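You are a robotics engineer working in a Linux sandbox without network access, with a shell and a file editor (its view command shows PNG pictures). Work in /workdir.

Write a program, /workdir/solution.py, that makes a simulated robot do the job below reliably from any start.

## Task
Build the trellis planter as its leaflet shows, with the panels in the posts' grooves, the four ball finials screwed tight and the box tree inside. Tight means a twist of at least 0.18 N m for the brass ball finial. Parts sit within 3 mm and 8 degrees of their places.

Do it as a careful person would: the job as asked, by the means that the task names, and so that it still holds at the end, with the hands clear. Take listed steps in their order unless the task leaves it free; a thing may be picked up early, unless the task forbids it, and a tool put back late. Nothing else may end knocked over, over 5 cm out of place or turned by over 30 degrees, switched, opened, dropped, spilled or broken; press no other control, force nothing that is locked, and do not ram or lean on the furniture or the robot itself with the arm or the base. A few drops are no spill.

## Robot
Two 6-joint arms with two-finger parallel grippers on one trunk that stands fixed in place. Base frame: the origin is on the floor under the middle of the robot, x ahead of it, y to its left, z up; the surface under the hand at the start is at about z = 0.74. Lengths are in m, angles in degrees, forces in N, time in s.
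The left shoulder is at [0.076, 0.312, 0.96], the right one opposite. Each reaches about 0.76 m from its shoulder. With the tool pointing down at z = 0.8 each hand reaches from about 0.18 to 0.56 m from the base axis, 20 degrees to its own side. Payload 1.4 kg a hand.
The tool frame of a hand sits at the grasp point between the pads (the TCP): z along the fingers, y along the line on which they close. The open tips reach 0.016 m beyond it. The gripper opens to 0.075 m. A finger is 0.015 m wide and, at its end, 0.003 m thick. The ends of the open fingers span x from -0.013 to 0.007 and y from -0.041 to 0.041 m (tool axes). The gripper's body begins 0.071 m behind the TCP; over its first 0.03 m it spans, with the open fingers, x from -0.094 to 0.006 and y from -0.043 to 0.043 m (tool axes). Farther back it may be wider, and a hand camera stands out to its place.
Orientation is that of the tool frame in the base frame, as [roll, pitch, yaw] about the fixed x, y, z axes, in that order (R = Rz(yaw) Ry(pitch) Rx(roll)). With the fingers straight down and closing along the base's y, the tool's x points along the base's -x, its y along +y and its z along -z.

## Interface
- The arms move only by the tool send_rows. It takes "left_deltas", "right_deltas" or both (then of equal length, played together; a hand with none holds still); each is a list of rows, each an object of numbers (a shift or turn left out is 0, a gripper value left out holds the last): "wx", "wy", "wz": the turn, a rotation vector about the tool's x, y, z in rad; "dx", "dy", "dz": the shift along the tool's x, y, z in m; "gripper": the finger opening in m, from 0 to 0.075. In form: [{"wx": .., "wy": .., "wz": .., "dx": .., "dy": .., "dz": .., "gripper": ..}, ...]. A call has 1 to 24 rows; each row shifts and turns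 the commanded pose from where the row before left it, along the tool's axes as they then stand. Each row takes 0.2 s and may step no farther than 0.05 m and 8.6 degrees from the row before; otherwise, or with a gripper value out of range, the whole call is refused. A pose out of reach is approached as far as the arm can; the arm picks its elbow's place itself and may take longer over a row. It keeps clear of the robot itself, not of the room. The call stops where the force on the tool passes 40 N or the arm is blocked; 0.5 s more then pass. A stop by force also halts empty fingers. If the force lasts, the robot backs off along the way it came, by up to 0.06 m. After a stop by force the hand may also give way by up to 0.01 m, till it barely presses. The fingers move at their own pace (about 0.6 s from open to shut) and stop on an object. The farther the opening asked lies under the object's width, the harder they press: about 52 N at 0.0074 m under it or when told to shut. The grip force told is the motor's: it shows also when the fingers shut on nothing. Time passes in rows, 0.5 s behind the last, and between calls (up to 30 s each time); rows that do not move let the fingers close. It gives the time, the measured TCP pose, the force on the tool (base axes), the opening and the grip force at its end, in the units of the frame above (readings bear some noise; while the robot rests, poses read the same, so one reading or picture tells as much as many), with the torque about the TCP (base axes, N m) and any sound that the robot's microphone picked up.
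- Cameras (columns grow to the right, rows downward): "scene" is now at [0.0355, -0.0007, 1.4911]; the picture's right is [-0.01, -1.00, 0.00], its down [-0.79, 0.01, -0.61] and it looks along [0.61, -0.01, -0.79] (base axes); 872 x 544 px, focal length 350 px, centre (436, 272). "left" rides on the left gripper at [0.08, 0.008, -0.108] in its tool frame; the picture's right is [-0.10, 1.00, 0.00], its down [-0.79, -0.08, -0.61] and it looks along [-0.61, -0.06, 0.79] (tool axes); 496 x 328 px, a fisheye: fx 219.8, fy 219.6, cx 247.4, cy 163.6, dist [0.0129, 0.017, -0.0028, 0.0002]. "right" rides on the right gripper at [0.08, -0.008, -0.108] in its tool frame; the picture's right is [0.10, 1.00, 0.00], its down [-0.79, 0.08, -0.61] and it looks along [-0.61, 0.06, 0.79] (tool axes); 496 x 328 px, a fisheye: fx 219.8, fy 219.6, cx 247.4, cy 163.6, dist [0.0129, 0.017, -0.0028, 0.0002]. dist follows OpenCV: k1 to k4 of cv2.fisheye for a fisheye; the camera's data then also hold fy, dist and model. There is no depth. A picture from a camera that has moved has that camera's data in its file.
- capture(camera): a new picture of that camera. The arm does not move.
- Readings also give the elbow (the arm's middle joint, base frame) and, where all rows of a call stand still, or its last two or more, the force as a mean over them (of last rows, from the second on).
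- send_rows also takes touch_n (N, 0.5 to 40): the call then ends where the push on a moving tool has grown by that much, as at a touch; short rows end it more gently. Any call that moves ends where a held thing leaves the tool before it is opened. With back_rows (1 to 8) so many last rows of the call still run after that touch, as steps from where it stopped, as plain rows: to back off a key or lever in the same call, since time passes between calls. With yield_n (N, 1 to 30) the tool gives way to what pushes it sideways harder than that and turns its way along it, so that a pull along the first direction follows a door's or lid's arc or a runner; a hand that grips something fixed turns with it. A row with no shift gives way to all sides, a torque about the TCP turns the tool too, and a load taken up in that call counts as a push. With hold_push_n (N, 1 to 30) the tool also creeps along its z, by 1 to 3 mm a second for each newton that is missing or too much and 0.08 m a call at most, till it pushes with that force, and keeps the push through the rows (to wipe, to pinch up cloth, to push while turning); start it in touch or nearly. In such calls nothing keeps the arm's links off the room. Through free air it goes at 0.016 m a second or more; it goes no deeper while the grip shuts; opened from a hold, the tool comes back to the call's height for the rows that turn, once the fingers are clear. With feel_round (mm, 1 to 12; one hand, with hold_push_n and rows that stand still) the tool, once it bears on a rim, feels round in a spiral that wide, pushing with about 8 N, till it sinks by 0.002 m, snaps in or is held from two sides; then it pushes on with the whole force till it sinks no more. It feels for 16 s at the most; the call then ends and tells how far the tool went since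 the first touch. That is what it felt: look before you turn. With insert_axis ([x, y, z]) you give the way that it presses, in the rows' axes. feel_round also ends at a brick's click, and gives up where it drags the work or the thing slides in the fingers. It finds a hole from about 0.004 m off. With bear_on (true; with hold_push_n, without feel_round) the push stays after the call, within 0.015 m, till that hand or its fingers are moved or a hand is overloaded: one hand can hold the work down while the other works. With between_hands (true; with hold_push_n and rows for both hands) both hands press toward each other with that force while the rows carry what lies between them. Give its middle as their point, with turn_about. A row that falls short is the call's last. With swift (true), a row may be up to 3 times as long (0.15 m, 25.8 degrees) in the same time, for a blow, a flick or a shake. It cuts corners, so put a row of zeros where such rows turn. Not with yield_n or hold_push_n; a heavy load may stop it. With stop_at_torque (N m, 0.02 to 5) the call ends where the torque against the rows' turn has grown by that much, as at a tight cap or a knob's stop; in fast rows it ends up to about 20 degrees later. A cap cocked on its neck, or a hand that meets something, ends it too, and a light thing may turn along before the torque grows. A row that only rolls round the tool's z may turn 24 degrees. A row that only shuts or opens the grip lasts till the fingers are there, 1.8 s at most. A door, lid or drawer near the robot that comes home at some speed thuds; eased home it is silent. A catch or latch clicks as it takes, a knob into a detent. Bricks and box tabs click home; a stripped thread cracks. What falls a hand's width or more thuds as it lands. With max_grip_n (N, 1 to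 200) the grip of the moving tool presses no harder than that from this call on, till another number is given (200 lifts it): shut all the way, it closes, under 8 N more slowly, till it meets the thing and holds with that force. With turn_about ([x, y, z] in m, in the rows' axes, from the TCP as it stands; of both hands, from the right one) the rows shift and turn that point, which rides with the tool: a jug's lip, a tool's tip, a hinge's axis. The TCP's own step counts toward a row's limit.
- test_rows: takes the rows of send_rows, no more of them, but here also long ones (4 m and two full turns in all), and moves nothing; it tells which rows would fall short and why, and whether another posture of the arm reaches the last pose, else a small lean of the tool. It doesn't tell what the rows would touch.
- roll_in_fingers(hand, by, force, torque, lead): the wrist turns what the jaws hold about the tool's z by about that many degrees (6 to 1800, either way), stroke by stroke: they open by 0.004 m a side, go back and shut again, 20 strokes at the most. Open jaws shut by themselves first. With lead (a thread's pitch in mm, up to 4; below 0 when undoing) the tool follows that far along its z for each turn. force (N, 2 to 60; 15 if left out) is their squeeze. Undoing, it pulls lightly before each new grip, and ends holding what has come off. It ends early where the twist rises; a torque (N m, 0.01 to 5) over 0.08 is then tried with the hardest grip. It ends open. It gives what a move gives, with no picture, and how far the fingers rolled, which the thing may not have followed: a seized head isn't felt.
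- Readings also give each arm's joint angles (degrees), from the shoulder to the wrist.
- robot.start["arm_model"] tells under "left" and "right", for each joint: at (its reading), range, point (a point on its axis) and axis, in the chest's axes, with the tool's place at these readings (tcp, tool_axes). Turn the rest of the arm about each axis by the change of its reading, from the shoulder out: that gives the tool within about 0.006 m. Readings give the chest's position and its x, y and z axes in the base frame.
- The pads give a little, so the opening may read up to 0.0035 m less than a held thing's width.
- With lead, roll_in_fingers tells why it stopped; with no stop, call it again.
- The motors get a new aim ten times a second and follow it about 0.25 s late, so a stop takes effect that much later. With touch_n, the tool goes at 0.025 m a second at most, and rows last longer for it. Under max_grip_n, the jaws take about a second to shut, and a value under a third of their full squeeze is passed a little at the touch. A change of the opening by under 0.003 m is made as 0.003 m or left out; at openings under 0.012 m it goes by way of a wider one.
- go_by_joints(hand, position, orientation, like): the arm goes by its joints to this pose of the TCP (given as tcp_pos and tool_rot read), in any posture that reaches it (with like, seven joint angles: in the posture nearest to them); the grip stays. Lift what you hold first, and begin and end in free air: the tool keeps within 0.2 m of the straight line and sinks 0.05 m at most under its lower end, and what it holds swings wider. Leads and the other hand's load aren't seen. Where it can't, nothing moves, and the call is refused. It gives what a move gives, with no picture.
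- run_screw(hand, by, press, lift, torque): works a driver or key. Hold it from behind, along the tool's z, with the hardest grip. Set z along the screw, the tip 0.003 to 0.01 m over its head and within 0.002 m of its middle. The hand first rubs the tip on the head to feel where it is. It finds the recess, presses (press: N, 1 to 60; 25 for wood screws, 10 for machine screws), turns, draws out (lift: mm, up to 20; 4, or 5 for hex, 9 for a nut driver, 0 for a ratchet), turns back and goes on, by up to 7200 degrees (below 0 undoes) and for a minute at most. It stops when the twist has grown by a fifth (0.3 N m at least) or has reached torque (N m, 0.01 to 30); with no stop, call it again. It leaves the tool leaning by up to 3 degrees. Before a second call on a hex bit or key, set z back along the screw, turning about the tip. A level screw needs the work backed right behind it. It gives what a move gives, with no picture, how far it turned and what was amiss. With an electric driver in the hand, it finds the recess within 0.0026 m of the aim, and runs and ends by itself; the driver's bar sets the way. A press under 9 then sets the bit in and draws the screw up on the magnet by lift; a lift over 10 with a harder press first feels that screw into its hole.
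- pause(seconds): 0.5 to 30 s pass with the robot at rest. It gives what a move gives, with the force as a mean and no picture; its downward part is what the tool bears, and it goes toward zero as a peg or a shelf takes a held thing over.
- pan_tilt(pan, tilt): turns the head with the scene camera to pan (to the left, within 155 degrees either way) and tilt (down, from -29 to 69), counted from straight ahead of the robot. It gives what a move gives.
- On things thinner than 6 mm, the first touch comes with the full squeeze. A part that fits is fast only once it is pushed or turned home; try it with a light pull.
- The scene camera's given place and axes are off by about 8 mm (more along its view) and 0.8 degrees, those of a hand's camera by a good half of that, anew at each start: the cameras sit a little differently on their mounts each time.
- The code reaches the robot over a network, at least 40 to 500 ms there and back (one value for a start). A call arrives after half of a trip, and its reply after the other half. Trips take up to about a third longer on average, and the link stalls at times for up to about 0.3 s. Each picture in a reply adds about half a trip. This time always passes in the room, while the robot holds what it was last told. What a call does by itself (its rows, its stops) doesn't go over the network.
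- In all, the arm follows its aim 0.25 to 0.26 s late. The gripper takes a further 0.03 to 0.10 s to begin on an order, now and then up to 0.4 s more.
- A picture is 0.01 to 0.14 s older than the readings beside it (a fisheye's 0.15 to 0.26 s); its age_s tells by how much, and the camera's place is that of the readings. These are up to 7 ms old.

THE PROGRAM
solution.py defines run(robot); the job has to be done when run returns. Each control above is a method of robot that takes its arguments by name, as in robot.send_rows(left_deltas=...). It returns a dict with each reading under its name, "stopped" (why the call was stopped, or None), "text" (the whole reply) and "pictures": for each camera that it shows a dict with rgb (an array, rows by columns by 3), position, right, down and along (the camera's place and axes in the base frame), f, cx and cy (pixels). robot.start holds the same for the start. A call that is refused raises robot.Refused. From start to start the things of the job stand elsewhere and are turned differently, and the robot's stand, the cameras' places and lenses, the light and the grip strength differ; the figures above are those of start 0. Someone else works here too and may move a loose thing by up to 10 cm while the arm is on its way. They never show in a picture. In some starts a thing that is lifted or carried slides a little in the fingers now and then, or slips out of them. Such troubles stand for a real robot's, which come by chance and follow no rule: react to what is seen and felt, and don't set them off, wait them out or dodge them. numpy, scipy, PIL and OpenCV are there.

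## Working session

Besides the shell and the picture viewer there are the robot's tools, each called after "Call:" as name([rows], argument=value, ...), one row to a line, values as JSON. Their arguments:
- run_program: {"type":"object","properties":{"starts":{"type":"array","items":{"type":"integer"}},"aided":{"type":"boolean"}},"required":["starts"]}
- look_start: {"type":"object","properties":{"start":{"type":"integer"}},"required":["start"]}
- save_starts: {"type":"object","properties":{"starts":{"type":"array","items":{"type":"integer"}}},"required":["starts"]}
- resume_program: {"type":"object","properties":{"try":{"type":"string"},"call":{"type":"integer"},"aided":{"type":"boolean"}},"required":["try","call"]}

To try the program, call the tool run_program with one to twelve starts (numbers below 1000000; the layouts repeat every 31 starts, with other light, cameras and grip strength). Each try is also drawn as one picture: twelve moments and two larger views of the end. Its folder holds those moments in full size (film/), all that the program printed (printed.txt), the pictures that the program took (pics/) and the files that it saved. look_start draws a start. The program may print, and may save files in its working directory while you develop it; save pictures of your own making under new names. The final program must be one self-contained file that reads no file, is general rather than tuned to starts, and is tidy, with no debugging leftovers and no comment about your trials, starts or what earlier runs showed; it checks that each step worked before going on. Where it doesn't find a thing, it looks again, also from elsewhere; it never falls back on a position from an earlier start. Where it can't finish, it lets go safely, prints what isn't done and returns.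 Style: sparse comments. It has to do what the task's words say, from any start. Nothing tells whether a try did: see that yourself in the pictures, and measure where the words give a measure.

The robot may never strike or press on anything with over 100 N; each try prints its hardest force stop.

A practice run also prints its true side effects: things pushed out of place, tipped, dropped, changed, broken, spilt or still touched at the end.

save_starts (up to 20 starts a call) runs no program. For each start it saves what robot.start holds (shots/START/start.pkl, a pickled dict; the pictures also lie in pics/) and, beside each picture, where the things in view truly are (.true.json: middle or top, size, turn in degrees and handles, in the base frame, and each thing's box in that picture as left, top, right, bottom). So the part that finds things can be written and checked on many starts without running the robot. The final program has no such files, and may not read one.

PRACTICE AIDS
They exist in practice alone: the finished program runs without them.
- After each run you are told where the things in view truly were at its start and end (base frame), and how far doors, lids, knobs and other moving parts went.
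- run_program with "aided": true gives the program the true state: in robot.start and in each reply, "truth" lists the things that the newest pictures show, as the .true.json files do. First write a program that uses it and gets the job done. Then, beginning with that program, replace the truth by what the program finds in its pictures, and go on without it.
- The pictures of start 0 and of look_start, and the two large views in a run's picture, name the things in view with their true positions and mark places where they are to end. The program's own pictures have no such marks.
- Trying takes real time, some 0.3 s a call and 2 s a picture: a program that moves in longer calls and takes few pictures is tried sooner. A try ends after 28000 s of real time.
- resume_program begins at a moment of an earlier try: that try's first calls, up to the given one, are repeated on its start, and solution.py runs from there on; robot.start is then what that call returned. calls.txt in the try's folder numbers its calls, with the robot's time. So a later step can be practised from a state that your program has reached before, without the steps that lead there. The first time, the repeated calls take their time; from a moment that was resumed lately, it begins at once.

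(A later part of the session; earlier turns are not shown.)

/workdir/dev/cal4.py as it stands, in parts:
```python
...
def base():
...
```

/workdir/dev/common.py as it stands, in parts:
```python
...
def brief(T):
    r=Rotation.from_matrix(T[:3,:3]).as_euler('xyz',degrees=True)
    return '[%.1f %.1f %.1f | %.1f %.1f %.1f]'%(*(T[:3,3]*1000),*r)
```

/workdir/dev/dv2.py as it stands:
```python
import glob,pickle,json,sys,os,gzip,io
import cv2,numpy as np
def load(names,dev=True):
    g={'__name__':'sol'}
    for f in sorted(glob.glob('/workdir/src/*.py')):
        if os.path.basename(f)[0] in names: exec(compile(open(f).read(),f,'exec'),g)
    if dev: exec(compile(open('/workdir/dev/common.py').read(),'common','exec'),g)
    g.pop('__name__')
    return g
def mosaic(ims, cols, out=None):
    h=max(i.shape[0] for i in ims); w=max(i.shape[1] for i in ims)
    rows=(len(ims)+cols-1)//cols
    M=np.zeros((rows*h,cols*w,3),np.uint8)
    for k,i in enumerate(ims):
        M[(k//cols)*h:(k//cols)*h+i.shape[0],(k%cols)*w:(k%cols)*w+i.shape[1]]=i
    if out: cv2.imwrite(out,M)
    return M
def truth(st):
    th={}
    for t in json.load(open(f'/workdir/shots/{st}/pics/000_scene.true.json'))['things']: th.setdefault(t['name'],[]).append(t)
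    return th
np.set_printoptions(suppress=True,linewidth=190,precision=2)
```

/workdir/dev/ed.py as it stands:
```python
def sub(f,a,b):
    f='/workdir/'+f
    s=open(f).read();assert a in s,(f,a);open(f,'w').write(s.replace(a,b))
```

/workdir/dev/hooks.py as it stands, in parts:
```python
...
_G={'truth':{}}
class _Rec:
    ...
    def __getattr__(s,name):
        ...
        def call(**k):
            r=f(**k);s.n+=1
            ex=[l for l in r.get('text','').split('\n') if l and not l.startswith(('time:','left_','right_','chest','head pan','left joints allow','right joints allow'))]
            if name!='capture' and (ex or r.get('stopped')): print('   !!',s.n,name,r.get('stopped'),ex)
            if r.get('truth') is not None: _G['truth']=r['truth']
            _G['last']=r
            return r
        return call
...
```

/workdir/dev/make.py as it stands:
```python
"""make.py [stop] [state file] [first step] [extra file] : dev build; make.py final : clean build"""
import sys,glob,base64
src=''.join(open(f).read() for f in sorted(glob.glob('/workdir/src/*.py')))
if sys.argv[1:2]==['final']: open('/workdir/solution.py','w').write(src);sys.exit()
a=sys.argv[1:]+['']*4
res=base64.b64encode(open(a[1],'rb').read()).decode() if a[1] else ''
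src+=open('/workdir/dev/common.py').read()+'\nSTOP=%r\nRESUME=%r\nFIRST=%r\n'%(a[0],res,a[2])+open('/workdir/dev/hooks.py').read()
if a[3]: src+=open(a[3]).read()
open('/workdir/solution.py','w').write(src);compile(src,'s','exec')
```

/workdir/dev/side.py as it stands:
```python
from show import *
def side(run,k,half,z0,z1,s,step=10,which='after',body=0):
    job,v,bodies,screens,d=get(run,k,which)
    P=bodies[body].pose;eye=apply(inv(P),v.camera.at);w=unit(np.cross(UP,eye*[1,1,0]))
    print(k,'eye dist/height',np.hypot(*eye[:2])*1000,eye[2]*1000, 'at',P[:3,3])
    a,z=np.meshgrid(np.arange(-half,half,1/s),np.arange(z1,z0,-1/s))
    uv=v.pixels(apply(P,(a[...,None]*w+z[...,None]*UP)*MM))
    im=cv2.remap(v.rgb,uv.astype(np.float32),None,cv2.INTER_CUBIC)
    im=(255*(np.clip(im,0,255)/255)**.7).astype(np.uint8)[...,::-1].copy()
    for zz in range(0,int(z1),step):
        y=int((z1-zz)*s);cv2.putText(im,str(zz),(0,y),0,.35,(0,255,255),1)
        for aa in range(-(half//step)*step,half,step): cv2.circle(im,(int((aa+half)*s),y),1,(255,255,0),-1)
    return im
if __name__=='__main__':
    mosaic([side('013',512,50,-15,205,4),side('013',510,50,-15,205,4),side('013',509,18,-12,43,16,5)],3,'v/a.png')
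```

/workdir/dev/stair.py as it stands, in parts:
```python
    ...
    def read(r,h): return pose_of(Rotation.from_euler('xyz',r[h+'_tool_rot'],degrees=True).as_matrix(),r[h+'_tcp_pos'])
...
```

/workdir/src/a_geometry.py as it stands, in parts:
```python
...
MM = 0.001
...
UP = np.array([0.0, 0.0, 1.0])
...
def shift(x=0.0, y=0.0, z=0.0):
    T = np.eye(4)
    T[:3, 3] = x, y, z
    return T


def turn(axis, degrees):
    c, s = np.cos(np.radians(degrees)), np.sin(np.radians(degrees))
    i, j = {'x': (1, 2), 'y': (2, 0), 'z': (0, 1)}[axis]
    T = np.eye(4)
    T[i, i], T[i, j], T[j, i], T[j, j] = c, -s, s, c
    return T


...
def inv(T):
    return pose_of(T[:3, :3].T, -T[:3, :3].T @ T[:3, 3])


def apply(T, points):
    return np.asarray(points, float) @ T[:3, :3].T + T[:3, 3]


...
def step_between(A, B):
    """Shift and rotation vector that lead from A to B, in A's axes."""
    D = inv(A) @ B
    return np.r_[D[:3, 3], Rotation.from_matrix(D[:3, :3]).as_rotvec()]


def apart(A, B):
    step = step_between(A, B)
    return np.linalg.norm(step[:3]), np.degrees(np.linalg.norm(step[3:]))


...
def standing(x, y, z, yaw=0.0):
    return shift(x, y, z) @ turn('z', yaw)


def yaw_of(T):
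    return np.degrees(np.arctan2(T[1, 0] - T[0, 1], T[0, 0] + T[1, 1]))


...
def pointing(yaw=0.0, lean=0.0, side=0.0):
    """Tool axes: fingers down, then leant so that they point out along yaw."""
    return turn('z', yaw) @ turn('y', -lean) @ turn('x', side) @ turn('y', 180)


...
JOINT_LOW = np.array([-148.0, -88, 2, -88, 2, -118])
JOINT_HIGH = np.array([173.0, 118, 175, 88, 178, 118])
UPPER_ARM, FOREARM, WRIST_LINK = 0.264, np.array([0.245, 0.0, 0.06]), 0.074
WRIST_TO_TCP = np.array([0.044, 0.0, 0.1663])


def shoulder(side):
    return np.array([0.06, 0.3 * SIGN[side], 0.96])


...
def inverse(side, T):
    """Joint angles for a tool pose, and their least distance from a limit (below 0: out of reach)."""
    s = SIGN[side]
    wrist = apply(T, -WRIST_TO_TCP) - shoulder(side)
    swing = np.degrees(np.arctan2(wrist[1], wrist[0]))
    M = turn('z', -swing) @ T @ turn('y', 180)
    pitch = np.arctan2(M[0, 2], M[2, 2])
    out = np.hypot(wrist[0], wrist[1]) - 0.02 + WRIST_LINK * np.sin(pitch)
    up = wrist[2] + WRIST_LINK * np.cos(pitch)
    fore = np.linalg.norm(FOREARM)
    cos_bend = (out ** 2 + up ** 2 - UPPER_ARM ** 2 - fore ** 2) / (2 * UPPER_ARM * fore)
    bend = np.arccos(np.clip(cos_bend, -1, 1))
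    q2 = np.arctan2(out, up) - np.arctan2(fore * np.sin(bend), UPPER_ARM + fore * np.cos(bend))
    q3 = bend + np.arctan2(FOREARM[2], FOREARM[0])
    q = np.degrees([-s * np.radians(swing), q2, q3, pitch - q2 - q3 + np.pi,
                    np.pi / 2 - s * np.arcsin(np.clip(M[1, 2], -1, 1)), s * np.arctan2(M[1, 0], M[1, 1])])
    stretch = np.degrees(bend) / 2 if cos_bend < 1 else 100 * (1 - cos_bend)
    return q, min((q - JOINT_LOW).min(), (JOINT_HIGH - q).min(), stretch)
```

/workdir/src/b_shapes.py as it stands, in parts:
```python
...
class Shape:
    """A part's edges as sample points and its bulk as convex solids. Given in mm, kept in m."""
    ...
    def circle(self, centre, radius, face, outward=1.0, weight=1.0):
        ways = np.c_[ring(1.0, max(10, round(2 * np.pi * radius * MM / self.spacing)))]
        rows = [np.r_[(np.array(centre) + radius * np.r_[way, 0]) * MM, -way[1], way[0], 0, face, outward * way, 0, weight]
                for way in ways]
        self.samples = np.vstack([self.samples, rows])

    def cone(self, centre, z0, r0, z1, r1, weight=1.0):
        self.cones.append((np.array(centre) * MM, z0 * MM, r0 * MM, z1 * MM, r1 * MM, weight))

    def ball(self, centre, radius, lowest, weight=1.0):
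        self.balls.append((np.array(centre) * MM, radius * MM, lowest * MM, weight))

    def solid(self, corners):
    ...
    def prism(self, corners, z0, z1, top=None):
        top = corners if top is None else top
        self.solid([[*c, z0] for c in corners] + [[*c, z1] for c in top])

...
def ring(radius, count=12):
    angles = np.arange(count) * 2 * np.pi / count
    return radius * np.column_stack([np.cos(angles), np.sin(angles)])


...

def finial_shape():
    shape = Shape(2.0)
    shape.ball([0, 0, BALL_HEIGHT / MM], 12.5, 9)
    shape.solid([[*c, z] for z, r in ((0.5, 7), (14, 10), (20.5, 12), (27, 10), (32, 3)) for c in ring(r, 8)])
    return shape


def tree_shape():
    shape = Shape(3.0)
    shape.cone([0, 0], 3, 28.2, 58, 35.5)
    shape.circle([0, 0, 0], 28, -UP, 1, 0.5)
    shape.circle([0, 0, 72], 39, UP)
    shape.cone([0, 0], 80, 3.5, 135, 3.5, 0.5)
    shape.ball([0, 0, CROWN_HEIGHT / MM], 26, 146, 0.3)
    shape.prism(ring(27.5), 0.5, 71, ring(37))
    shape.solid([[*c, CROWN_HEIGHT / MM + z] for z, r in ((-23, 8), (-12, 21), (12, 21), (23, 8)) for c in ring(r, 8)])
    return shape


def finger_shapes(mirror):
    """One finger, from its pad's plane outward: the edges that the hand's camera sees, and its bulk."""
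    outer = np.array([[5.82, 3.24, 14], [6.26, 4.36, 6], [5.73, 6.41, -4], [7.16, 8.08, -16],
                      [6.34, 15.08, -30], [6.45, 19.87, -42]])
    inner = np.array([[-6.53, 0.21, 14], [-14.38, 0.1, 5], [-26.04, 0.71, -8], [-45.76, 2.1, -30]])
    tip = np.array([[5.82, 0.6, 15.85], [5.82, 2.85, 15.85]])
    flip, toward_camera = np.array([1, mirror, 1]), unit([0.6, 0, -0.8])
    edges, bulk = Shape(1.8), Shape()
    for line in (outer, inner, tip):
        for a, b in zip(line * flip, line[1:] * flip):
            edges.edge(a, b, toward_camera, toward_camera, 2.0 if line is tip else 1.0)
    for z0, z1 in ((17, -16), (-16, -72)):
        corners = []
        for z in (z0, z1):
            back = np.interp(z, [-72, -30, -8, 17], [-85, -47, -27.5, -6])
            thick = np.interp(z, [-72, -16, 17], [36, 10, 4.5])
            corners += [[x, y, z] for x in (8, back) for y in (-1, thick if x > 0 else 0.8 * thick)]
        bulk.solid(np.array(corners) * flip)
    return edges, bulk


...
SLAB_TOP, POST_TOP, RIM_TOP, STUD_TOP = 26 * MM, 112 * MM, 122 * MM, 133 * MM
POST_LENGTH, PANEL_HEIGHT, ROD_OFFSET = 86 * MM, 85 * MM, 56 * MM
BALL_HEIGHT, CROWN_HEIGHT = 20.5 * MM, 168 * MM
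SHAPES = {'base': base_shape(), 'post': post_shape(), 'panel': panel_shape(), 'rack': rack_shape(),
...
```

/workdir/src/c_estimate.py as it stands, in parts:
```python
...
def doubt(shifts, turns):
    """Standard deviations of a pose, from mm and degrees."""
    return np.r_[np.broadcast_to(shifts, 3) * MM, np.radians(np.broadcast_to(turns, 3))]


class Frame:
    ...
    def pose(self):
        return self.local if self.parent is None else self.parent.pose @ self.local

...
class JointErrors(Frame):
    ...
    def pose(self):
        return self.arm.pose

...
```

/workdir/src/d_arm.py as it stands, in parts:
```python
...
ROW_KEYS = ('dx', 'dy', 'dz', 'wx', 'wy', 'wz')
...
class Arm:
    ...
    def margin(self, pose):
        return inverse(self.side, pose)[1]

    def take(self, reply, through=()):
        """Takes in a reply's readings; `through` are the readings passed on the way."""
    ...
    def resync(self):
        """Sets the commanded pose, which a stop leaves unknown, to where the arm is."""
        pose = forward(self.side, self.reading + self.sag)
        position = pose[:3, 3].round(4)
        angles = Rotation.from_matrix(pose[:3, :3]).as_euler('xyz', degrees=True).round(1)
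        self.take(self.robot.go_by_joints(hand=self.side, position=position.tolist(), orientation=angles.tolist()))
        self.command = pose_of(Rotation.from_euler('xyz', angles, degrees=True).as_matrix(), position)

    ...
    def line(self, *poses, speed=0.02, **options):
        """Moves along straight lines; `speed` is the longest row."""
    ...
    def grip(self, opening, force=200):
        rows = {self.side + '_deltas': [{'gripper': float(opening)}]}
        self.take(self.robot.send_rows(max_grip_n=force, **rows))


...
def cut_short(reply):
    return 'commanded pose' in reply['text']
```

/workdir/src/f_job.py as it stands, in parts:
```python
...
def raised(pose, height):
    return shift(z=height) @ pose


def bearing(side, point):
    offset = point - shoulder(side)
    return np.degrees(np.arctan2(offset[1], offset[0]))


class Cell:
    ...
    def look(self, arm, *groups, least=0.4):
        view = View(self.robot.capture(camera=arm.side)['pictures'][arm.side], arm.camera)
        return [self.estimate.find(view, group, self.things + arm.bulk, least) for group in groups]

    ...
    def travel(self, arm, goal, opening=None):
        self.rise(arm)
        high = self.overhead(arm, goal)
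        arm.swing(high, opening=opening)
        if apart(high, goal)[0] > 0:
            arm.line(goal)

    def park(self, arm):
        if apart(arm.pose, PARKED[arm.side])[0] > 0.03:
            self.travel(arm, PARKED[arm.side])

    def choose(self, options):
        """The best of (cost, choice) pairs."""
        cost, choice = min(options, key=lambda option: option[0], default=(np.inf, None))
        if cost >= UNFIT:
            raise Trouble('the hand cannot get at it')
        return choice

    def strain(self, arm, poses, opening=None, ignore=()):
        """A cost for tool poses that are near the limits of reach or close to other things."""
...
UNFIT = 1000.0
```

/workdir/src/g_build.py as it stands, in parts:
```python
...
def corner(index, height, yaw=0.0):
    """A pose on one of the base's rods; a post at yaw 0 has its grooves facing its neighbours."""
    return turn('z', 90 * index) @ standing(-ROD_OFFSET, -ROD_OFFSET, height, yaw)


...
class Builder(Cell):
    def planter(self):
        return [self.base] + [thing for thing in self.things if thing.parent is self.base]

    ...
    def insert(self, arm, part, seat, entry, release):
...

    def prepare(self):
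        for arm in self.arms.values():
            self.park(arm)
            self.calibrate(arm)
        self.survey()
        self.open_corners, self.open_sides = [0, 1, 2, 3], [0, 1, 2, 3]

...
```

View /workdir/v/a.png

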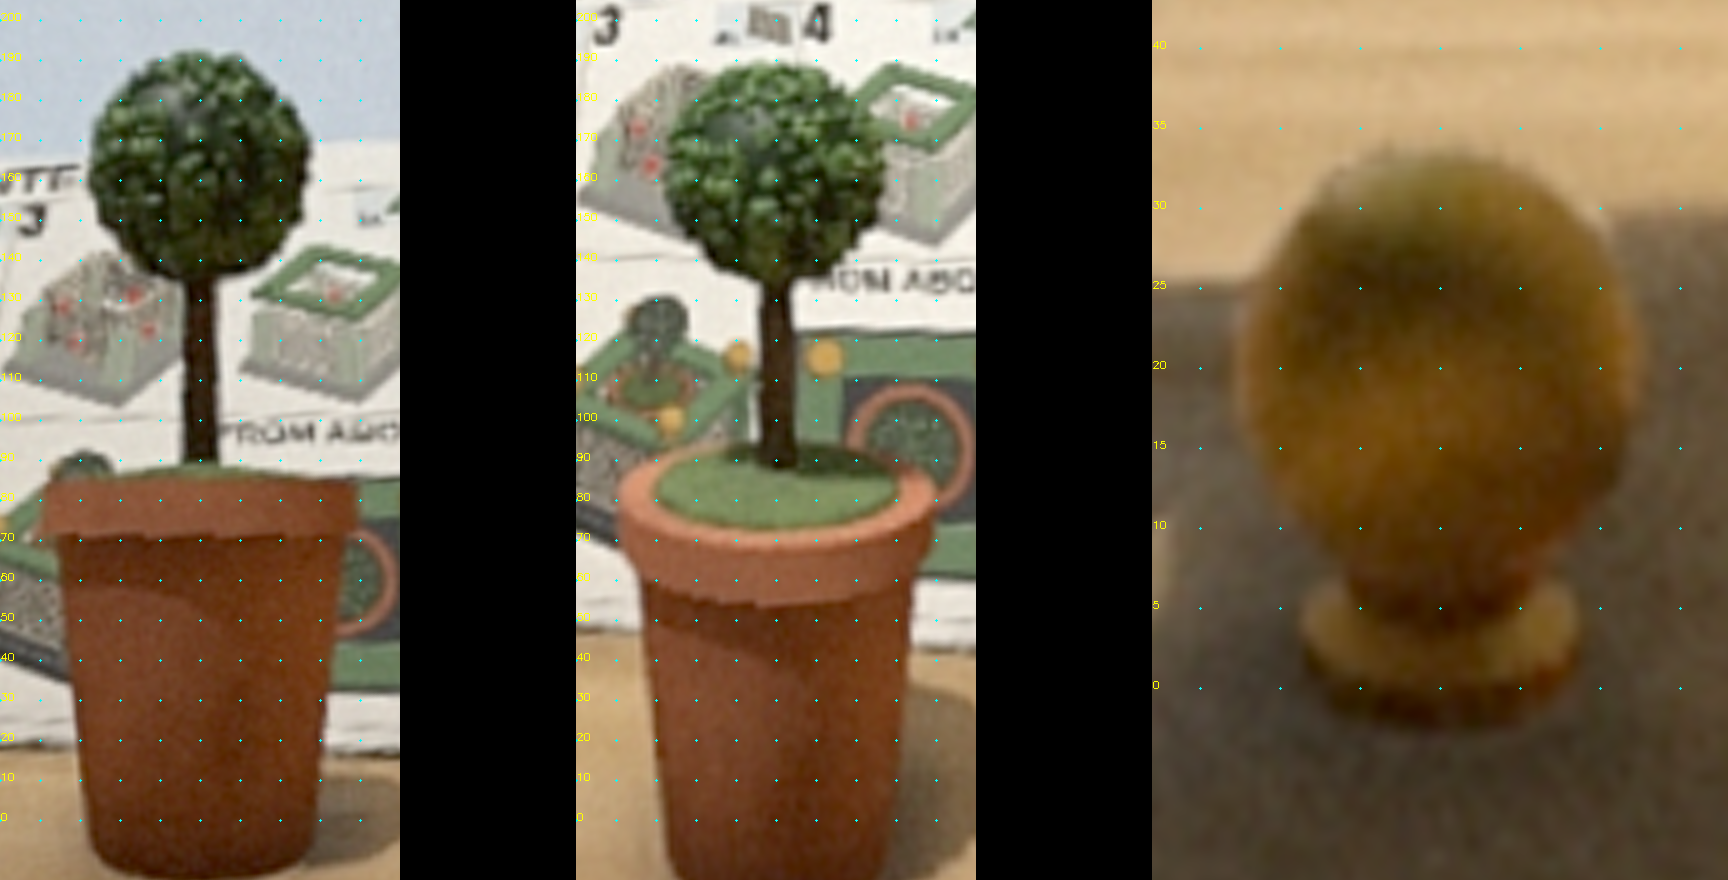

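```bash
cd /workdir && cat > dev/x_body.py <<'E'
def _body(self):
    import re
    arm=self.arms['right'];R=self.robot._r
    arm.resync();out=[]
    for b in (-20,0,20,40,60):
      for z in (.76,.82,.88,.95,1.05):
        for lean in (0,15,30,45):
          for dy in (-60,0,60):
            if (lean==0 or z in(.82,1.05)) and dy: continue
            if b in(-20,40) and dy: continue
            w=np.array([np.cos(np.radians(b)),np.sin(np.radians(b)),0])
            P=[shift(*(shoulder('right')*[1,1,0]+r*w+[0,0,z]))@pointing(b+dy,lean) for r in np.arange(.38,.145,-.01)]
            P=[p for p in P if arm.margin(p)>1]
            if len(P)<2: continue
            rows=[dict(zip(ROW_KEYS,step_between(a,c).round(4).tolist())) for a,c in zip([arm.command]+P,P)]
            try: t=R.test_rows(right_deltas=rows)['text']
            except Exception as e: t='EXC '+str(e)
            out.append((b,z,lean,dy,P,t))
    pickle.dump(out,open('body.pkl','wb'));print(len(out));print(out[3][-1][:600])
Builder.steps=lambda self:[('x',lambda:_body(self))]
E
python dev/make.py '' '' '' dev/x_body.py
```

```text
(no output)
```

Call:
run_program(starts=[0], aided=true)

```text
start 0: the program ran to its end; ended at 36 s after 150 calls; force stops 0; side effects: none; picture: runs/014_start0/film.png
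truly, at the start (base frame, m): slate base middle [0.524, 0.031, 0.807], turned -89.0 degrees; grooved corner post middle [0.454, 0.304, 0.791], turned -100.0 degrees; trellis panel middle [0.477, 0.432, 0.792], turned -100.0 degrees; grooved corner post middle [0.511, 0.294, 0.791], turned -10.0 degrees; trellis panel middle [0.534, 0.422, 0.792], turned -100.0 degrees; grooved corner post middle [0.568, 0.284, 0.791], turned 80.0 degrees; trellis panel middle [0.591, 0.412, 0.792], turned -100.0 degrees; grooved corner post middle [0.625, 0.273, 0.791], turned 170.0 degrees; trellis panel middle [0.648, 0.401, 0.792], turned -100.0 degrees; square top rim middle [0.46, -0.157, 0.762], turned -99.0 degrees; potted box tree middle [0.645, -0.251, 0.838], turned -94.0 degrees; brass ball finial middle [0.429, -0.28, 0.756], turned -66.0 degrees; brass ball finial middle [0.335, -0.364, 0.756], turned -105.0 degrees; brass ball finial middle [0.52, -0.306, 0.756], turned -75.0 degrees; brass ball finial middle [0.53, -0.382, 0.756], turned -115.0 degrees; glass drip pan middle [0.433, 0.555, 0.75], turned -90.0 degrees
truly, at the end (base frame, m): slate base middle [0.524, 0.031, 0.807], turned -89.0 degrees; grooved corner post middle [0.454, 0.304, 0.791], turned -100.0 degrees; trellis panel middle [0.477, 0.432, 0.792], turned -100.0 degrees; grooved corner post middle [0.511, 0.294, 0.791], turned -10.0 degrees; trellis panel middle [0.534, 0.422, 0.792], turned -100.0 degrees; grooved corner post middle [0.568, 0.284, 0.791], turned 80.0 degrees; trellis panel middle [0.591, 0.412, 0.792], turned -100.0 degrees; grooved corner post middle [0.625, 0.273, 0.791], turned 170.0 degrees; trellis panel middle [0.648, 0.401, 0.792], turned -100.0 degrees; square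 top rim middle [0.46, -0.157, 0.762], turned -99.0 degrees; potted box tree middle [0.645, -0.251, 0.838], turned -94.0 degrees; brass ball finial middle [0.429, -0.28, 0.756], turned -66.0 degrees; brass ball finial middle [0.335, -0.364, 0.756], turned -105.0 degrees; brass ball finial middle [0.52, -0.306, 0.756], turned -75.0 degrees; brass ball finial middle [0.53, -0.382, 0.756], turned -115.0 degrees; glass drip pan middle [0.433, 0.555, 0.75], turned -90.0 degrees
== x call 0
149
right hand would fall short: row 13, 14 (row 13: the arm would meet the robot's body; short by 0.013 m and 0.0 degrees; no clear posture reaches the last pose from here; it does with the tool turned by [-20.0, 7.0, -21.0] degrees about the base axes)
== end call 1
left errors [0. 0. 0. 0. 0. 0.] friction [0.35 1.1  1.1  0.88 0.68 0.6 ] sag [0. 0. 0. 0. 0. 0.]
right errors [0. 0. 0. 0. 0. 0.] friction [0.35 1.1  1.1  0.88 0.68 0.6 ] sag [0. 0. 0. 0. 0. 0.]
```

```bash
cd /workdir && cat > dev/body.py <<'E'
from show import *
import re
out=pickle.load(open('runs/014_start0/body.pkl','rb'))
cam=np.array([.08,-.008,-.108])
for b,z,lean,dy,P,t in out:
    m=re.search(r'row (\d+): the arm would meet',t)
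    if not m:
        if 'short' in t and 'none' not in t and b==0: print(b,z,lean,dy,t[:110])
        continue
    k=int(m.group(1))-1;T=P[k];S=shoulder('right')
    c=apply(T,cam)-S;w=apply(T,-WRIST_TO_TCP)-S;q=inverse('right',T)[0]
    if b in(0,60) or lean==30: print(b,z,lean,dy,'r %.2f'%np.hypot(*(T[:2,3]-S[:2])),'cam',np.round(c*1000),'rho %.0f'%(1000*np.hypot(*c[:2])),'wrist',np.round([np.hypot(*w[:2])*1000,w[2]*1000]),np.round(q))
E
python dev/body.py
```

```text
-20 0.76 30 0 r 0.26 cam [ 126.  -54. -146.] rho 137 wrist [215. -34.] [-20.  11. 158. -19.  90.   0.]
-20 0.82 30 0 r 0.19 cam [ 60. -30. -86.] rho 67 wrist [145.  26.] [-20. -26. 166.  11.  90.  -0.]
-20 0.88 30 0 r 0.21 cam [ 79. -37. -26.] rho 87 wrist [165.  86.] [-20. -30. 152.  28.  90.  -0.]
-20 0.95 30 0 r 0.19 cam [ 60. -30.  44.] rho 67 wrist [145. 156.] [-20. -38. 139.  49.  90.  -0.]
0 0.76 15 -60 r 0.18 cam [ 120.   87. -116.] rho 149 wrist [180. -28.] [  0.   5. 159.   9. 103.  59.]
0 0.76 15 0 r 0.23 cam [ 125.   -8. -116.] rho 125 wrist [229. -28.] [  0.  13. 149.   3.  90.  -0.]
0 0.76 15 60 r 0.16 cam [ 114.  -95. -116.] rho 149 wrist [160. -28.] [ -0.   1. 163.   9.  77. -59.]
0 0.76 30 -60 r 0.19 cam [ 121.  103. -146.] rho 159 wrist [172. -34.] [ 13.   5. 161.   4. 119.  71.]
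0 0.76 30 0 r 0.25 cam [ 127.   -8. -146.] rho 127 wrist [205. -34.] [  0.  10. 160. -20.  90.  -0.]
0 0.76 30 60 r 0.17 cam [ 115. -111. -146.] rho 160 wrist [153. -34.] [-15.   2. 165.   5.  61. -73.]
0 0.76 45 -60 r 0.19 cam [ 117.  111. -180.] rho 161 wrist [165. -51.] [ 27.  11. 162.   4. 135.  86.]
0 0.76 45 0 r 0.25 cam [ 117.   -8. -180.] rho 117 wrist [164. -51.] [  0.  17. 174. -55.  90.  -0.]
0 0.76 45 60 r 0.18 cam [ 120. -119. -180.] rho 169 wrist [156. -51.] [-29.  10. 163.   5.  45. -88.]
0 0.82 0 0 r 0.16 cam [ 80.  -8. -32.] rho 80 wrist [204.  26.] [  0.  -2. 146.  36.  90.  -0.]
0 0.82 15 0 r 0.17 cam [ 65.  -8. -56.] rho 65 wrist [169.  32.] [  0. -16. 156.  25.  90.  -0.]
0 0.82 30 0 r 0.19 cam [ 67.  -8. -86.] rho 67 wrist [145.  26.] [  0. -26. 166.  11.  90.  -0.]
0 0.82 45 0 r 0.26 cam [ 127.   -8. -120.] rho 127 wrist [174.   9.] [  0. -12. 167. -20.  90.  -0.]
0 0.88 0 0 r 0.15 cam [70. -8. 28.] rho 70 wrist [194.  86.] [  0. -13. 139.  54.  90.  -0.]
0 0.88 15 0 r 0.19 cam [85. -8.  4.] rho 85 wrist [189.  92.] [  0. -19. 143.  41.  90.  -0.]
0 0.88 30 0 r 0.21 cam [ 87.  -8. -26.] rho 87 wrist [165.  86.] [  0. -30. 152.  28.  90.  -0.]
0 0.88 45 0 r 0.20 cam [ 67.  -8. -60.] rho 68 wrist [114.  69.] [  0. -52. 165.  22.  90.  -0.]
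0 0.95 30 0 r 0.19 cam [67. -8. 44.] rho 67 wrist [145. 156.] [  0. -38. 139.  49.  90.  -0.]
0 0.95 45 0 r 0.22 cam [87. -8. 10.] rho 87 wrist [134. 139.] [  0. -46. 148.  33.  90.  -0.]
20 0.76 30 -60 r 0.24 cam [ 126.  155. -146.] rho 200 wrist [221. -34.] [ 30.  13. 150.   5. 118.  67.]
20 0.76 30 0 r 0.25 cam [ 122.   36. -146.] rho 127 wrist [205. -34.] [ 20.  10. 160. -20.  90.  -0.]
20 0.76 30 60 r 0.18 cam [ 156.  -61. -146.] rho 167 wrist [162. -34.] [  6.   3. 163.   4.  61. -72.]
20 0.82 30 0 r 0.19 cam [ 65.  15. -86.] rho 67 wrist [145.  26.] [ 20. -26. 166.  11.  90.   0.]
20 0.88 30 0 r 0.21 cam [ 84.  22. -26.] rho 87 wrist [165.  86.] [ 20. -30. 152.  28.  90.   0.]
20 0.95 30 0 r 0.19 cam [65. 15. 44.] rho 67 wrist [145. 156.] [ 20. -38. 139.  49.  90.   0.]
40 0.76 30 0 r 0.28 cam [ 125.   95. -146.] rho 157 wrist [235. -34.] [ 40.  14. 153. -17.  90.   0.]
40 0.82 30 0 r 0.21 cam [ 72.  50. -86.] rho 87 wrist [165.  26.] [ 40. -19. 162.   7.  90.  -0.]
40 0.88 30 0 r 0.21 cam [ 72.  50. -26.] rho 87 wrist [165.  86.] [ 40. -30. 152.  28.  90.  -0.]
40 0.95 30 0 r 0.19 cam [56. 37. 44.] rho 67 wrist [145. 156.] [ 40. -38. 139.  49.  90.  -0.]
60 0.76 0 0 r 0.31 cam [122. 195. -92.] rho 230 wrist [354. -34.] [ 60.  35. 112.  32.  90.   0.]
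60 0.76 15 -60 r 0.38 cam [  85.  321. -116.] rho 332 wrist [380. -28.] [ 60.  37. 108.  28. 103.  59.]
60 0.76 15 0 r 0.33 cam [ 119.  191. -116.] rho 225 wrist [329. -28.] [ 60.  28. 124.  13.  90.   0.]
60 0.76 15 60 r 0.38 cam [ 250.  242. -116.] rho 348 wrist [380. -28.] [ 60.  37. 108.  28.  77. -59.]
60 0.76 30 -60 r 0.38 cam [  67.  321. -146.] rho 328 wrist [360. -34.] [ 66.  34. 116.  17. 117.  63.]
60 0.76 30 0 r 0.35 cam [ 120.  192. -146.] rho 227 wrist [305. -34.] [ 60.  24. 136. -10.  90.  -0.]
60 0.76 30 60 r 0.36 cam [ 249.  209. -146.] rho 325 wrist [340. -34.] [ 53.  31. 121.  15.  63. -63.]
60 0.76 45 -60 r 0.38 cam [  57.  321. -180.] rho 326 wrist [345. -51.] [ 73.  34. 122.   8. 132.  66.]
60 0.76 45 0 r 0.38 cam [ 130.  210. -180.] rho 247 wrist [294. -51.] [ 60.  28. 143. -36.  90.  -0.]
60 0.76 45 60 r 0.33 cam [ 238.  175. -180.] rho 296 wrist [296. -51.] [ 45.  28. 134.   4.  47. -69.]
60 0.82 0 0 r 0.30 cam [117. 187. -32.] rho 220 wrist [344.  26.] [ 60.  25. 112.  43.  90.   0.]
60 0.82 15 0 r 0.31 cam [109. 173. -56.] rho 205 wrist [309.  32.] [ 60.  15. 126.  24.  90.   0.]
60 0.82 30 0 r 0.33 cam [110. 175. -86.] rho 207 wrist [285.  26.] [ 60.   9. 137.   4.  90.  -0.]
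60 0.82 45 0 r 0.36 cam [ 120.  193. -120.] rho 227 wrist [274.   9.] [ 60.  10. 146. -21.  90.  -0.]
60 0.88 0 0 r 0.15 cam [42. 57. 28.] rho 70 wrist [194.  86.] [ 60. -13. 139.  54.  90.   0.]
60 0.88 15 0 r 0.19 cam [49. 69.  4.] rho 85 wrist [189.  92.] [ 60. -19. 143.  41.  90.   0.]
60 0.88 30 0 r 0.21 cam [ 50.  71. -26.] rho 87 wrist [165.  86.] [ 60. -30. 152.  28.  90.  -0.]
60 0.88 45 0 r 0.22 cam [ 50.  71. -60.] rho 87 wrist [134.  69.] [ 60. -43. 163.  15.  90.  -0.]
60 0.95 30 0 r 0.19 cam [40. 54. 44.] rho 67 wrist [145. 156.] [ 60. -38. 139.  49.  90.  -0.]
60 0.95 45 0 r 0.22 cam [50. 71. 10.] rho 87 wrist [134. 139.] [ 60. -46. 148.  33.  90.  -0.]
```

```bash
cd /workdir && cat > dev/body.py <<'E'
from show import *
import re
out=pickle.load(open('runs/014_start0/body.pkl','rb'))
SPOTS=np.array([[80,0,-115,35],[-44,45,-95,45],[-44,-45,-95,45],[-44,0,-166,65]])*MM
def body_room(side,T):
    p=apply(T,SPOTS[:,:3])
    trunk=np.hypot(np.maximum(p[:,0]-.155,0),np.maximum(p[:,2]-.915,0))
    column=np.hypot(*(p-shoulder(side))[:,:2].T)-.055
    return (np.minimum(trunk,column)-SPOTS[:,3]).min()
bad=[];good=[]
for b,z,lean,dy,P,t in out:
    m=re.search(r'row (\d+): the arm would meet',t)
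    k=int(m.group(1))-1 if m else len(P)
    if m: bad.append((round(body_room('right',P[k])*1000),b,z,lean,dy))
    if k>0: good.append((round(body_room('right',P[k-1])*1000),b,z,lean,dy))
print(sorted(bad)[::-1][:14]);print(np.percentile([b[0] for b in bad],[0,10,50,90]));print(sorted(good)[:14])
E
python dev/body.py
```

```text
[(6, 60, 0.76, 30, 60), (4, 60, 0.76, 45, 60), (2, 60, 0.76, 15, 60), (-2, 20, 0.76, 30, -60), (-3, 0, 0.76, 30, -60), (-4, 0, 0.76, 15, -60), (-5, 20, 0.76, 15, -60), (-5, -20, 0.76, 30, 0), (-5, -20, 0.76, 15, 0), (-6, -20, 0.82, 45, 0), (-7, 60, 0.88, 15, 0), (-7, 40, 0.88, 15, 0), (-7, 20, 0.88, 15, 0), (-7, 0, 0.88, 15, 0)]
[-56.  -35.  -15.   -5.4]
[(-78, -20, 1.05, 45, 0), (-78, 0, 1.05, 45, 0), (-78, 20, 1.05, 45, 0), (-78, 40, 1.05, 45, 0), (-78, 60, 1.05, 45, 0), (-67, -20, 1.05, 30, 0), (-67, 0, 1.05, 30, 0), (-67, 20, 1.05, 30, 0), (-67, 40, 1.05, 30, 0), (-67, 60, 1.05, 30, 0), (-47, -20, 0.95, 15, 0), (-47, -20, 1.05, 15, 0), (-47, 0, 0.95, 15, 0), (-47, 0, 1.05, 15, 0)]
```

```bash
cd /workdir && python - <<'E'
import sys;sys.path.insert(0,'dev')
from ed import sub
sub('src/a_geometry.py','''    return q, min((q - JOINT_LOW).min(), (JOINT_HIGH - q).min(), stretch)
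''','''    return q, min((q - JOINT_LOW).min(), (JOINT_HIGH - q).min(), stretch, body_room(side, T) / MM)


def body_room(side, T):
    """How far the hand and its camera stay from the robot's own trunk and shoulder."""
    centres = apply(T, HAND_SPHERES[:, :3])
    trunk = np.hypot(np.maximum(centres[:, 0] - 0.158, 0), np.maximum(centres[:, 2] - 0.915, 0))
    out = np.maximum(np.hypot(*(centres - shoulder(side))[:, :2].T) - 0.055, 0)
    column = np.hypot(out, np.maximum(centres[:, 2] - 1.02, 0))
    return (np.minimum(trunk, column) - HAND_SPHERES[:, 3]).min()
''')
sub('src/a_geometry.py','''WRIST_TO_TCP = np.array([0.044, 0.0, 0.1663])
''','''WRIST_TO_TCP = np.array([0.044, 0.0, 0.1663])
HAND_SPHERES = np.array([[80, 0, -115, 35], [-44, 45, -95, 45], [-44, -45, -95, 45], [-44, 0, -166, 65]]) * MM
''')
s=open('src/b_shapes.py').read()
a=s.index('def finial_shape');b=s.index('def finger_shapes')
s=s[:a]+'''def finial_shape():
    shape = Shape(1.6)
    shape.ball([0, 0, BALL_HEIGHT / MM], 12.8, 10)
    shape.circle([0, 0, 0], 9, -UP, 1, 0.7)
    shape.circle([0, 0, 2.5], 9, UP, 1, 0.7)
    shape.prism(ring(8.6), 0.3, 2.2)
    shape.prism(ring(6), 2, 9)
    shape.solid([[*c, BALL_HEIGHT / MM + z] for z, r in ((-11.5, 5), (-5, 11.4), (5, 11.4), (11.5, 5)) for c in ring(r)])
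    return shape


def tree_shape():
    shape = Shape(3.0)
    shape.cone([0, 0], 3, 28.3, 72, 34.9)
    shape.cone([0, 0], 77, 39, 89, 39)
    shape.circle([0, 0, 0], 28, -UP, 1, 0.5)
    shape.circle([0, 0, 76], 39, -UP, 1, 0.5)
    shape.circle([0, 0, 90], 39, UP)
    shape.circle([0, 0, 90], 31, UP, -1, 0.5)
    shape.cone([0, 0], 97, 4, 137, 3.7)
    shape.ball([0, 0, CROWN_HEIGHT / MM], 27.5, 143, 0.5)
    shape.prism(ring(27.5, 16), 0.5, 76, ring(34.6, 16))
    shape.prism(ring(38.5, 16), 76.5, 89.5)
    shape.prism(ring(3.2, 6), 89, 142)
    shape.solid([[*c, CROWN_HEIGHT / MM + z] for z, r in ((-25, 10), (-11, 24.5), (11, 24.5), (25, 10)) for c in ring(r)])
    return shape


'''+s[b:]
s=s.replace("BALL_HEIGHT, CROWN_HEIGHT = 20.5 * MM, 168 * MM","BALL_HEIGHT, CROWN_HEIGHT = 19.5 * MM, 167 * MM")
open('src/b_shapes.py','w').write(s)
sub('src/d_arm.py',"return 'commanded pose' in reply['text']","return 'commanded pose' in reply['text'] or 'out of reach' in reply['text']")
sub('src/g_build.py','''    def prepare(self):''','''    def set_rim(self):
        arm, options = self.arms['right'], []
        self.park(self.arms['left'])
        for bar, half, lean in itertools.product(range(4), range(2), (0, 10, 20, 30)):
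            hold = turn('z', 90 * bar) @ shift(0, -57.5 * MM, 1 * MM) @ pointing(180 * half, lean) @ shift(z=-16 * MM)
            cost = self.strain(arm, [raised(self.rim.pose @ hold, h) for h in (0, 0.05)], 0.045, [self.rim, self.rest])
            for quarter in range(4) if cost < UNFIT else ():
                seat = standing(0, 0, POST_TOP, 90 * quarter)
                place = self.base.pose @ seat @ hold
                total = cost + self.strain(arm, [raised(place, 0.05)]) + self.strain(arm, [place]) + lean / 5
                options.append((total + apart(place, self.rim.pose @ hold)[1] / 30, (seat, hold, lean, bar)))
        seat, hold, lean, bar = self.choose(options)
        print('rim plan', lean, bar, brief(seat))
        self.take(arm, self.rim, hold, 0.045, [self.rim], doubt(1.0, 1.0))
        self.insert(arm, self.rim, seat, STUD_TOP - POST_TOP, 0.001)

    def prepare(self):''')
s=open('src/g_build.py').read()+"        yield 'rim', self.set_rim\n"
open('src/g_build.py','w').write(s)
E
python dev/side.py >/dev/null; python dev/show.py 013 509 510 512 -r -s 2 -b 120,0,360,328 -c 3;  python dev/make.py '' runs/012_start19/state_end.bin rim
```

```text
509 0.7829665690045612 0.728611933724179
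510 0.8007837466145207 0.6409312527132196
512 0.8797190651090203 0.6986513765862118
```

Call:
resume_program(try="012_start19", call=243, aided=true)

```text
start 19: the program ran to its end; ended at 532 s after 27 calls; force stops 0; side effects: none; picture: runs/015_start19/film.png
truly, at the start (base frame, m): slate base middle [0.51, -0.007, 0.807], turned -92.0 degrees; grooved corner post middle [0.379, 0.192, 0.791], turned -83.0 degrees; trellis panel middle [0.364, 0.321, 0.792], turned -83.0 degrees; grooved corner post middle [0.437, 0.199, 0.791], turned 7.0 degrees; trellis panel middle [0.422, 0.328, 0.792], turned -83.0 degrees; grooved corner post middle [0.494, 0.205, 0.791], turned 97.0 degrees; trellis panel middle [0.48, 0.335, 0.792], turned -83.0 degrees; grooved corner post middle [0.552, 0.212, 0.791], turned -173.0 degrees; trellis panel middle [0.537, 0.341, 0.792], turned -83.0 degrees; square top rim middle [0.424, -0.192, 0.762], turned -97.0 degrees; potted box tree middle [0.616, -0.243, 0.838], turned -77.0 degrees; brass ball finial middle [0.291, -0.273, 0.756], turned -100.0 degrees; brass ball finial middle [0.522, -0.369, 0.756], turned -76.0 degrees; brass ball finial middle [0.399, -0.337, 0.756], turned -57.0 degrees; brass ball finial middle [0.517, -0.308, 0.756], turned -94.0 degrees; panel rack middle [0.457, 0.277, 0.753], turned -83.0 degrees
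truly, at the end (base frame, m): slate base middle [0.302, -0.023, 0.807], turned -107.0 degrees; grooved corner post middle [0.265, 0.047, 0.809], turned -108.0 degrees; trellis panel middle [0.247, -0.007, 0.808], turned -107.0 degrees; grooved corner post middle [0.232, -0.06, 0.809], turned -17.0 degrees; trellis panel middle [0.319, 0.03, 0.808], turned -17.0 degrees; grooved corner post middle [0.339, -0.093, 0.809], turned 73.0 degrees; trellis panel middle [0.286, -0.076, 0.808], turned -17.0 degrees; grooved corner post middle [0.372, 0.014, 0.809], turned 159.0 degrees; trellis panel middle [0.354, -0.04, 0.808], turned -107.0 degrees; square top rim middle [0.301, -0.023, 0.857], turned -107.0 degrees; potted box tree middle [0.616, -0.243, 0.838], turned -77.0 degrees; brass ball finial middle [0.291, -0.273, 0.756], turned -100.0 degrees; brass ball finial middle [0.522, -0.369, 0.756], turned -76.0 degrees; brass ball finial middle [0.399, -0.337, 0.756], turned -57.0 degrees; brass ball finial middle [0.517, -0.308, 0.756], turned -94.0 degrees; rim rest middle [0.424, -0.192, 0.748], turned -97.0 degrees
== rim call 243
rim plan 0 1 [0.0 0.0 112.0 | 0.0 0.0 0.0]
   look 501 call 249 rim 0.91 moved [ 2.   3.8 -0.7] [-0.1 -0.1  1.8] (0.2s)
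   look 502 call 251 rim 0.91 moved [-0.2 -0.8 -0.1] [-0.2  0.1 -0.1] (0.1s)
at grip [0.1 0.1 -0.1 | -0.1 -0.2 -0.1]
gripped [0.1 0.1 -0.1 | -0.1 -0.2 -0.1] 0.026 TRUE [0.424, -0.192, 0.762] yaw -96.0 tilt 0
   look 503 call 255 rim 0.90 moved [-0.1  0.7  0.1] [ 0.1  0.1 -0.2] (0.2s)
in hand [-0.1 0.9 0.2 | 0.0 0.1 -0.2] expected [0.1 0.1 -0.2 | -0.2 -0.1 -0.1] 0.026
   look 504 call 259 base+panel+post 0.82 moved [-0.4  1.9  1.4] [ 0.1  0.3 -0.6] (0.4s)
   look 505 call 259 rim 0.89 moved [-0.  0.  0.] [-0. -0. -0.] (0.0s)
   look 506 call 261 base+panel+post 0.81 moved [-0.  -0.7  0.2] [-0.1 -0.   0. ] (0.5s)
   look 507 call 261 rim 0.91 moved [-0.  0.  0.] [-0. -0.  0.] (0.0s)
hover [0.4 -0.2 28.3 | 0.3 -0.1 0.2] TRUE [  0.3  -1.  141. ] yaw 0 tilt 1
stroke [0.4 0.4 12.9 | 0.3 -0.1 0.1] TRUE [  0.3  -1.  125. ] yaw 0 tilt 1
down 0.010000000000000004 [0.8 0.4 8.9 | 0.3 -0.2 0.1]
down 0.007000000000000003 [0.6 0.5 6.4 | 0.2 -0.3 0.0]
down 0.004000000000000002 [0.6 0.2 3.1 | 0.2 -0.2 0.0]
down 0.001 [0.5 0.3 0.9 | 0.2 -0.2 0.0]
   look 508 call 270 base+panel+post+rim 0.84 moved [ 0.8  0.1 -0.6] [-0.  -0.   0.3] (0.5s)
seated [0.1 0.0 -1.3 | -0.0 0.1 -0.3] TRUE [  0.3  -1.  112. ] yaw 0 tilt 0
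== end call 270
left errors [-0.88   0.363  0.031  0.89  -1.137 -0.915] friction [0.447 1.458 0.975 0.738 0.742 0.727] sag [ 0.07  -0.008 -0.218 -0.05   0.008 -0.035]
right errors [ 0.121  0.112 -0.112 -0.263  0.126  0.47 ] friction [0.379 1.196 0.883 0.866 0.682 0.599] sag [ 0.043 -0.34  -0.066 -0.087  0.026  0.1  ]
```

```bash
cd /workdir && cat > dev/x_fin.py <<'E'
def _ft(self,f):
    t=[t for t in self.robot.capture(camera='right')['truth'] if 'finial' in t['name']]
    t=min(t,key=lambda t:np.linalg.norm(t['centre']-f.at));return t['centre'],t['yaw'],t['tilt']
def _wr(): return np.r_[_G['last']['right_force'],_G['last']['right_moment']]
def _hover(self,f,idx,lean,yaw):
    arm=self.arms['right']
    y0=bearing('right',f.at)
    hold=inv(f.pose)@shift(*f.at)@shift(z=BALL_HEIGHT)@pointing(y0,lean)@shift(3*MM,0,-6*MM)
    self.take(arm,f,hold,.045,[f],doubt((1,.4,1),(1,1,0)))
    stud=self.base.pose@corner(idx,STUD_TOP)
    seat=inv(self.base.pose)@standing(*stud[:3,3],yaw-y0+yaw_of(f.pose)*0+yaw_of(inv(hold)@shift(z=0)@hold)+self._fy)
    goal=lambda h,a=0:raised(self.base.pose@seat@turn('z',a),h)@inv(f.local)
    self.travel(arm,goal(.016));self.look(arm,self.planter(),[f])
    arm.line(goal(.004));self.look(arm,self.planter(),[f])
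    print('hover',brief(inv(self.base.pose@seat)@f.pose),_ft(self,f),_wr())
    for h in (-.002,-.004,-.006,-.008):
        arm.line(goal(h),free=False,speed=.005);print('down',h,brief(inv(self.base.pose@seat)@f.pose),_wr())
    self.look(arm,self.planter(),[f]);print(brief(inv(self.base.pose@seat)@f.pose),_ft(self,f))
    return arm,seat,goal
def _one(self):
    f=self.finials[2];self._fy=yaw_of(f.pose)
    idx=min(range(4),key=lambda i:np.linalg.norm((self.base.pose@corner(i,0))[:2,3]-[.35,-.08]))
    arm,seat,goal=_hover(self,f,idx,0,30)
    for k in range(5):
        r=self.robot.roll_in_fingers(hand='right',by=180 if k<3 else 720,force=20,torque=.25,lead=1.0)
        arm.take(r);arm.command=None
        print('rolled',brief(inv(self.base.pose@seat)@f.pose),_ft(self,f),_wr())
    arm.grip(.045);f.parent,f.local,arm.held=self.base,raised(seat,-.011),None
    arm.line(raised(arm.pose,.04));self.look(arm,self.planter())
Builder.steps=lambda self:[('x',lambda:_one(self))]
E
python dev/make.py '' runs/015_start19/state_end.bin x dev/x_fin.py
```

```text
(no output)
```

Call:
resume_program(try="015_start19", call=270, aided=true)

```text
start 19: the program ran to its end; ended at 563 s after 16 calls; force stops 0; side effects: tp ball2 is still touched; picture: runs/016_start19/film.png
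truly, at the start (base frame, m): slate base middle [0.51, -0.007, 0.807], turned -92.0 degrees; grooved corner post middle [0.379, 0.192, 0.791], turned -83.0 degrees; trellis panel middle [0.364, 0.321, 0.792], turned -83.0 degrees; grooved corner post middle [0.437, 0.199, 0.791], turned 7.0 degrees; trellis panel middle [0.422, 0.328, 0.792], turned -83.0 degrees; grooved corner post middle [0.494, 0.205, 0.791], turned 97.0 degrees; trellis panel middle [0.48, 0.335, 0.792], turned -83.0 degrees; grooved corner post middle [0.552, 0.212, 0.791], turned -173.0 degrees; trellis panel middle [0.537, 0.341, 0.792], turned -83.0 degrees; square top rim middle [0.424, -0.192, 0.762], turned -97.0 degrees; potted box tree middle [0.616, -0.243, 0.838], turned -77.0 degrees; brass ball finial middle [0.291, -0.273, 0.756], turned -100.0 degrees; brass ball finial middle [0.522, -0.369, 0.756], turned -76.0 degrees; brass ball finial middle [0.399, -0.337, 0.756], turned -57.0 degrees; brass ball finial middle [0.517, -0.308, 0.756], turned -94.0 degrees; panel rack middle [0.457, 0.277, 0.753], turned -83.0 degrees
truly, at the end (base frame, m): slate base middle [0.302, -0.023, 0.807], turned -107.0 degrees; grooved corner post middle [0.265, 0.047, 0.809], turned -108.0 degrees; trellis panel middle [0.247, -0.007, 0.808], turned -107.0 degrees; grooved corner post middle [0.232, -0.06, 0.809], turned -17.0 degrees; trellis panel middle [0.319, 0.03, 0.808], turned -17.0 degrees; grooved corner post middle [0.339, -0.093, 0.809], turned 73.0 degrees; trellis panel middle [0.286, -0.076, 0.808], turned -17.0 degrees; grooved corner post middle [0.372, 0.014, 0.809], turned 159.0 degrees; trellis panel middle [0.354, -0.04, 0.808], turned -107.0 degrees; square top rim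 middle [0.301, -0.023, 0.857], turned -107.0 degrees; potted box tree middle [0.616, -0.243, 0.838], turned -77.0 degrees; brass ball finial middle [0.291, -0.273, 0.756], turned -100.0 degrees; brass ball finial middle [0.522, -0.369, 0.756], turned -76.0 degrees; brass ball finial middle [0.339, -0.093, 0.892], turned -21.0 degrees; brass ball finial middle [0.517, -0.308, 0.756], turned -94.0 degrees; rim rest middle [0.424, -0.192, 0.748], turned -97.0 degrees
== x call 270
   look 501 call 273 finial 0.75 moved [1.8 2.6 0.6] [ 0.1 -0.1 -0. ] (0.1s)
   look 502 call 275 finial 0.69 moved [-0.1 -0.3  0.8] [ 0.1 -0.1 -0. ] (0.1s)
at grip [0.3 0.0 -0.0 | -0.0 -0.1 0.1]
gripped [0.8 0.1 0.3 | -0.0 0.0 0.1] 0.0254 TRUE [0.399, -0.337, 0.757] yaw -57.0 tilt 0
   look 503 call 279 finial 0.66 moved [0.1 0.  0.5] [-0.1  0.1  0. ] (0.1s)
in hand [0.1 -0.0 0.5 | -0.1 0.1 0.0] expected [0.6 0.6 0.3 | -0.0 -0.1 0.1] 0.0254
   look 504 call 283 base+panel+post+rim 0.76 moved [-0.4  1.4  1.2] [ 0.1  0.3 -0.2] (0.6s)
   look 505 call 283 finial 0.62 moved [-0.1 -0.1 -0.1] [ 0.  -0.1 -0. ] (0.0s)
   look 506 call 285 base+panel+post+rim 0.74 moved [-0.1 -0.6  0.2] [-0.  0. -0.] (0.6s)
   look 507 call 285 finial 0.59 moved [-0. -0.  0.] [-0.  -0.1  0. ] (0.0s)
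Traceback (most recent call last):
  File "solution.py", line 1293, in run
    step()
    ~~~~^^
  File "solution.py", line 1327, in <lambda>
    Builder.steps=lambda self:[('x',lambda:_one(self))]
                                           ~~~~^^^^^^
  File "solution.py", line 1320, in _one
    arm,seat,goal=_hover(self,f,idx,0,30)
                  ~~~~~~^^^^^^^^^^^^^^^^^
  File "solution.py", line 1312, in _hover
    print('hover',brief(inv(self.base.pose@seat)@f.pose),_ft(self,f),_wr())
                                                                     ~~~^^
  File "solution.py", line 1301, in _wr
    def _wr(): return np.r_[_G['last']['right_force'],_G['last']['right_moment']]
                            ~~~~~~~~~~^^^^^^^^^^^^^^^
KeyError: 'right_force'
left errors [-0.9    0.366  0.044  0.888 -1.139 -0.931] friction [0.447 1.458 0.975 0.738 0.742 0.727] sag [ 0.07  -0.008 -0.218 -0.05   0.008 -0.035]
right errors [ 0.255  0.26  -0.072 -0.295  0.265  0.681] friction [0.388 1.359 0.92  0.731 0.682 0.612] sag [ 0.014 -0.31  -0.351  0.191  0.026  0.042]
```

```bash
cd /workdir && python - <<'E'
import sys;sys.path.insert(0,'dev')
from ed import sub
sub('dev/hooks.py',"            _G['last']=r\n","            if 'right_force' in r: _G['last']=r\n")
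E
python dev/make.py '' runs/015_start19/state_end.bin x dev/x_fin.py; python dev/show.py 016 503 507 -s 5 -b 170,90,310,200 && cp v/a.png v/b.png;  python dev/show.py 016 506 -s 2 -n; python - <<'E'
import cv2,sys
sys.path.insert(0,'/workdir/dev')
from dv2 import mosaic
mosaic([cv2.imread('/workdir/v/b.png'),cv2.imread('/workdir/v/a.png')[:480]],1,'/workdir/v/a.png')
E
```

```text
(no output)
```

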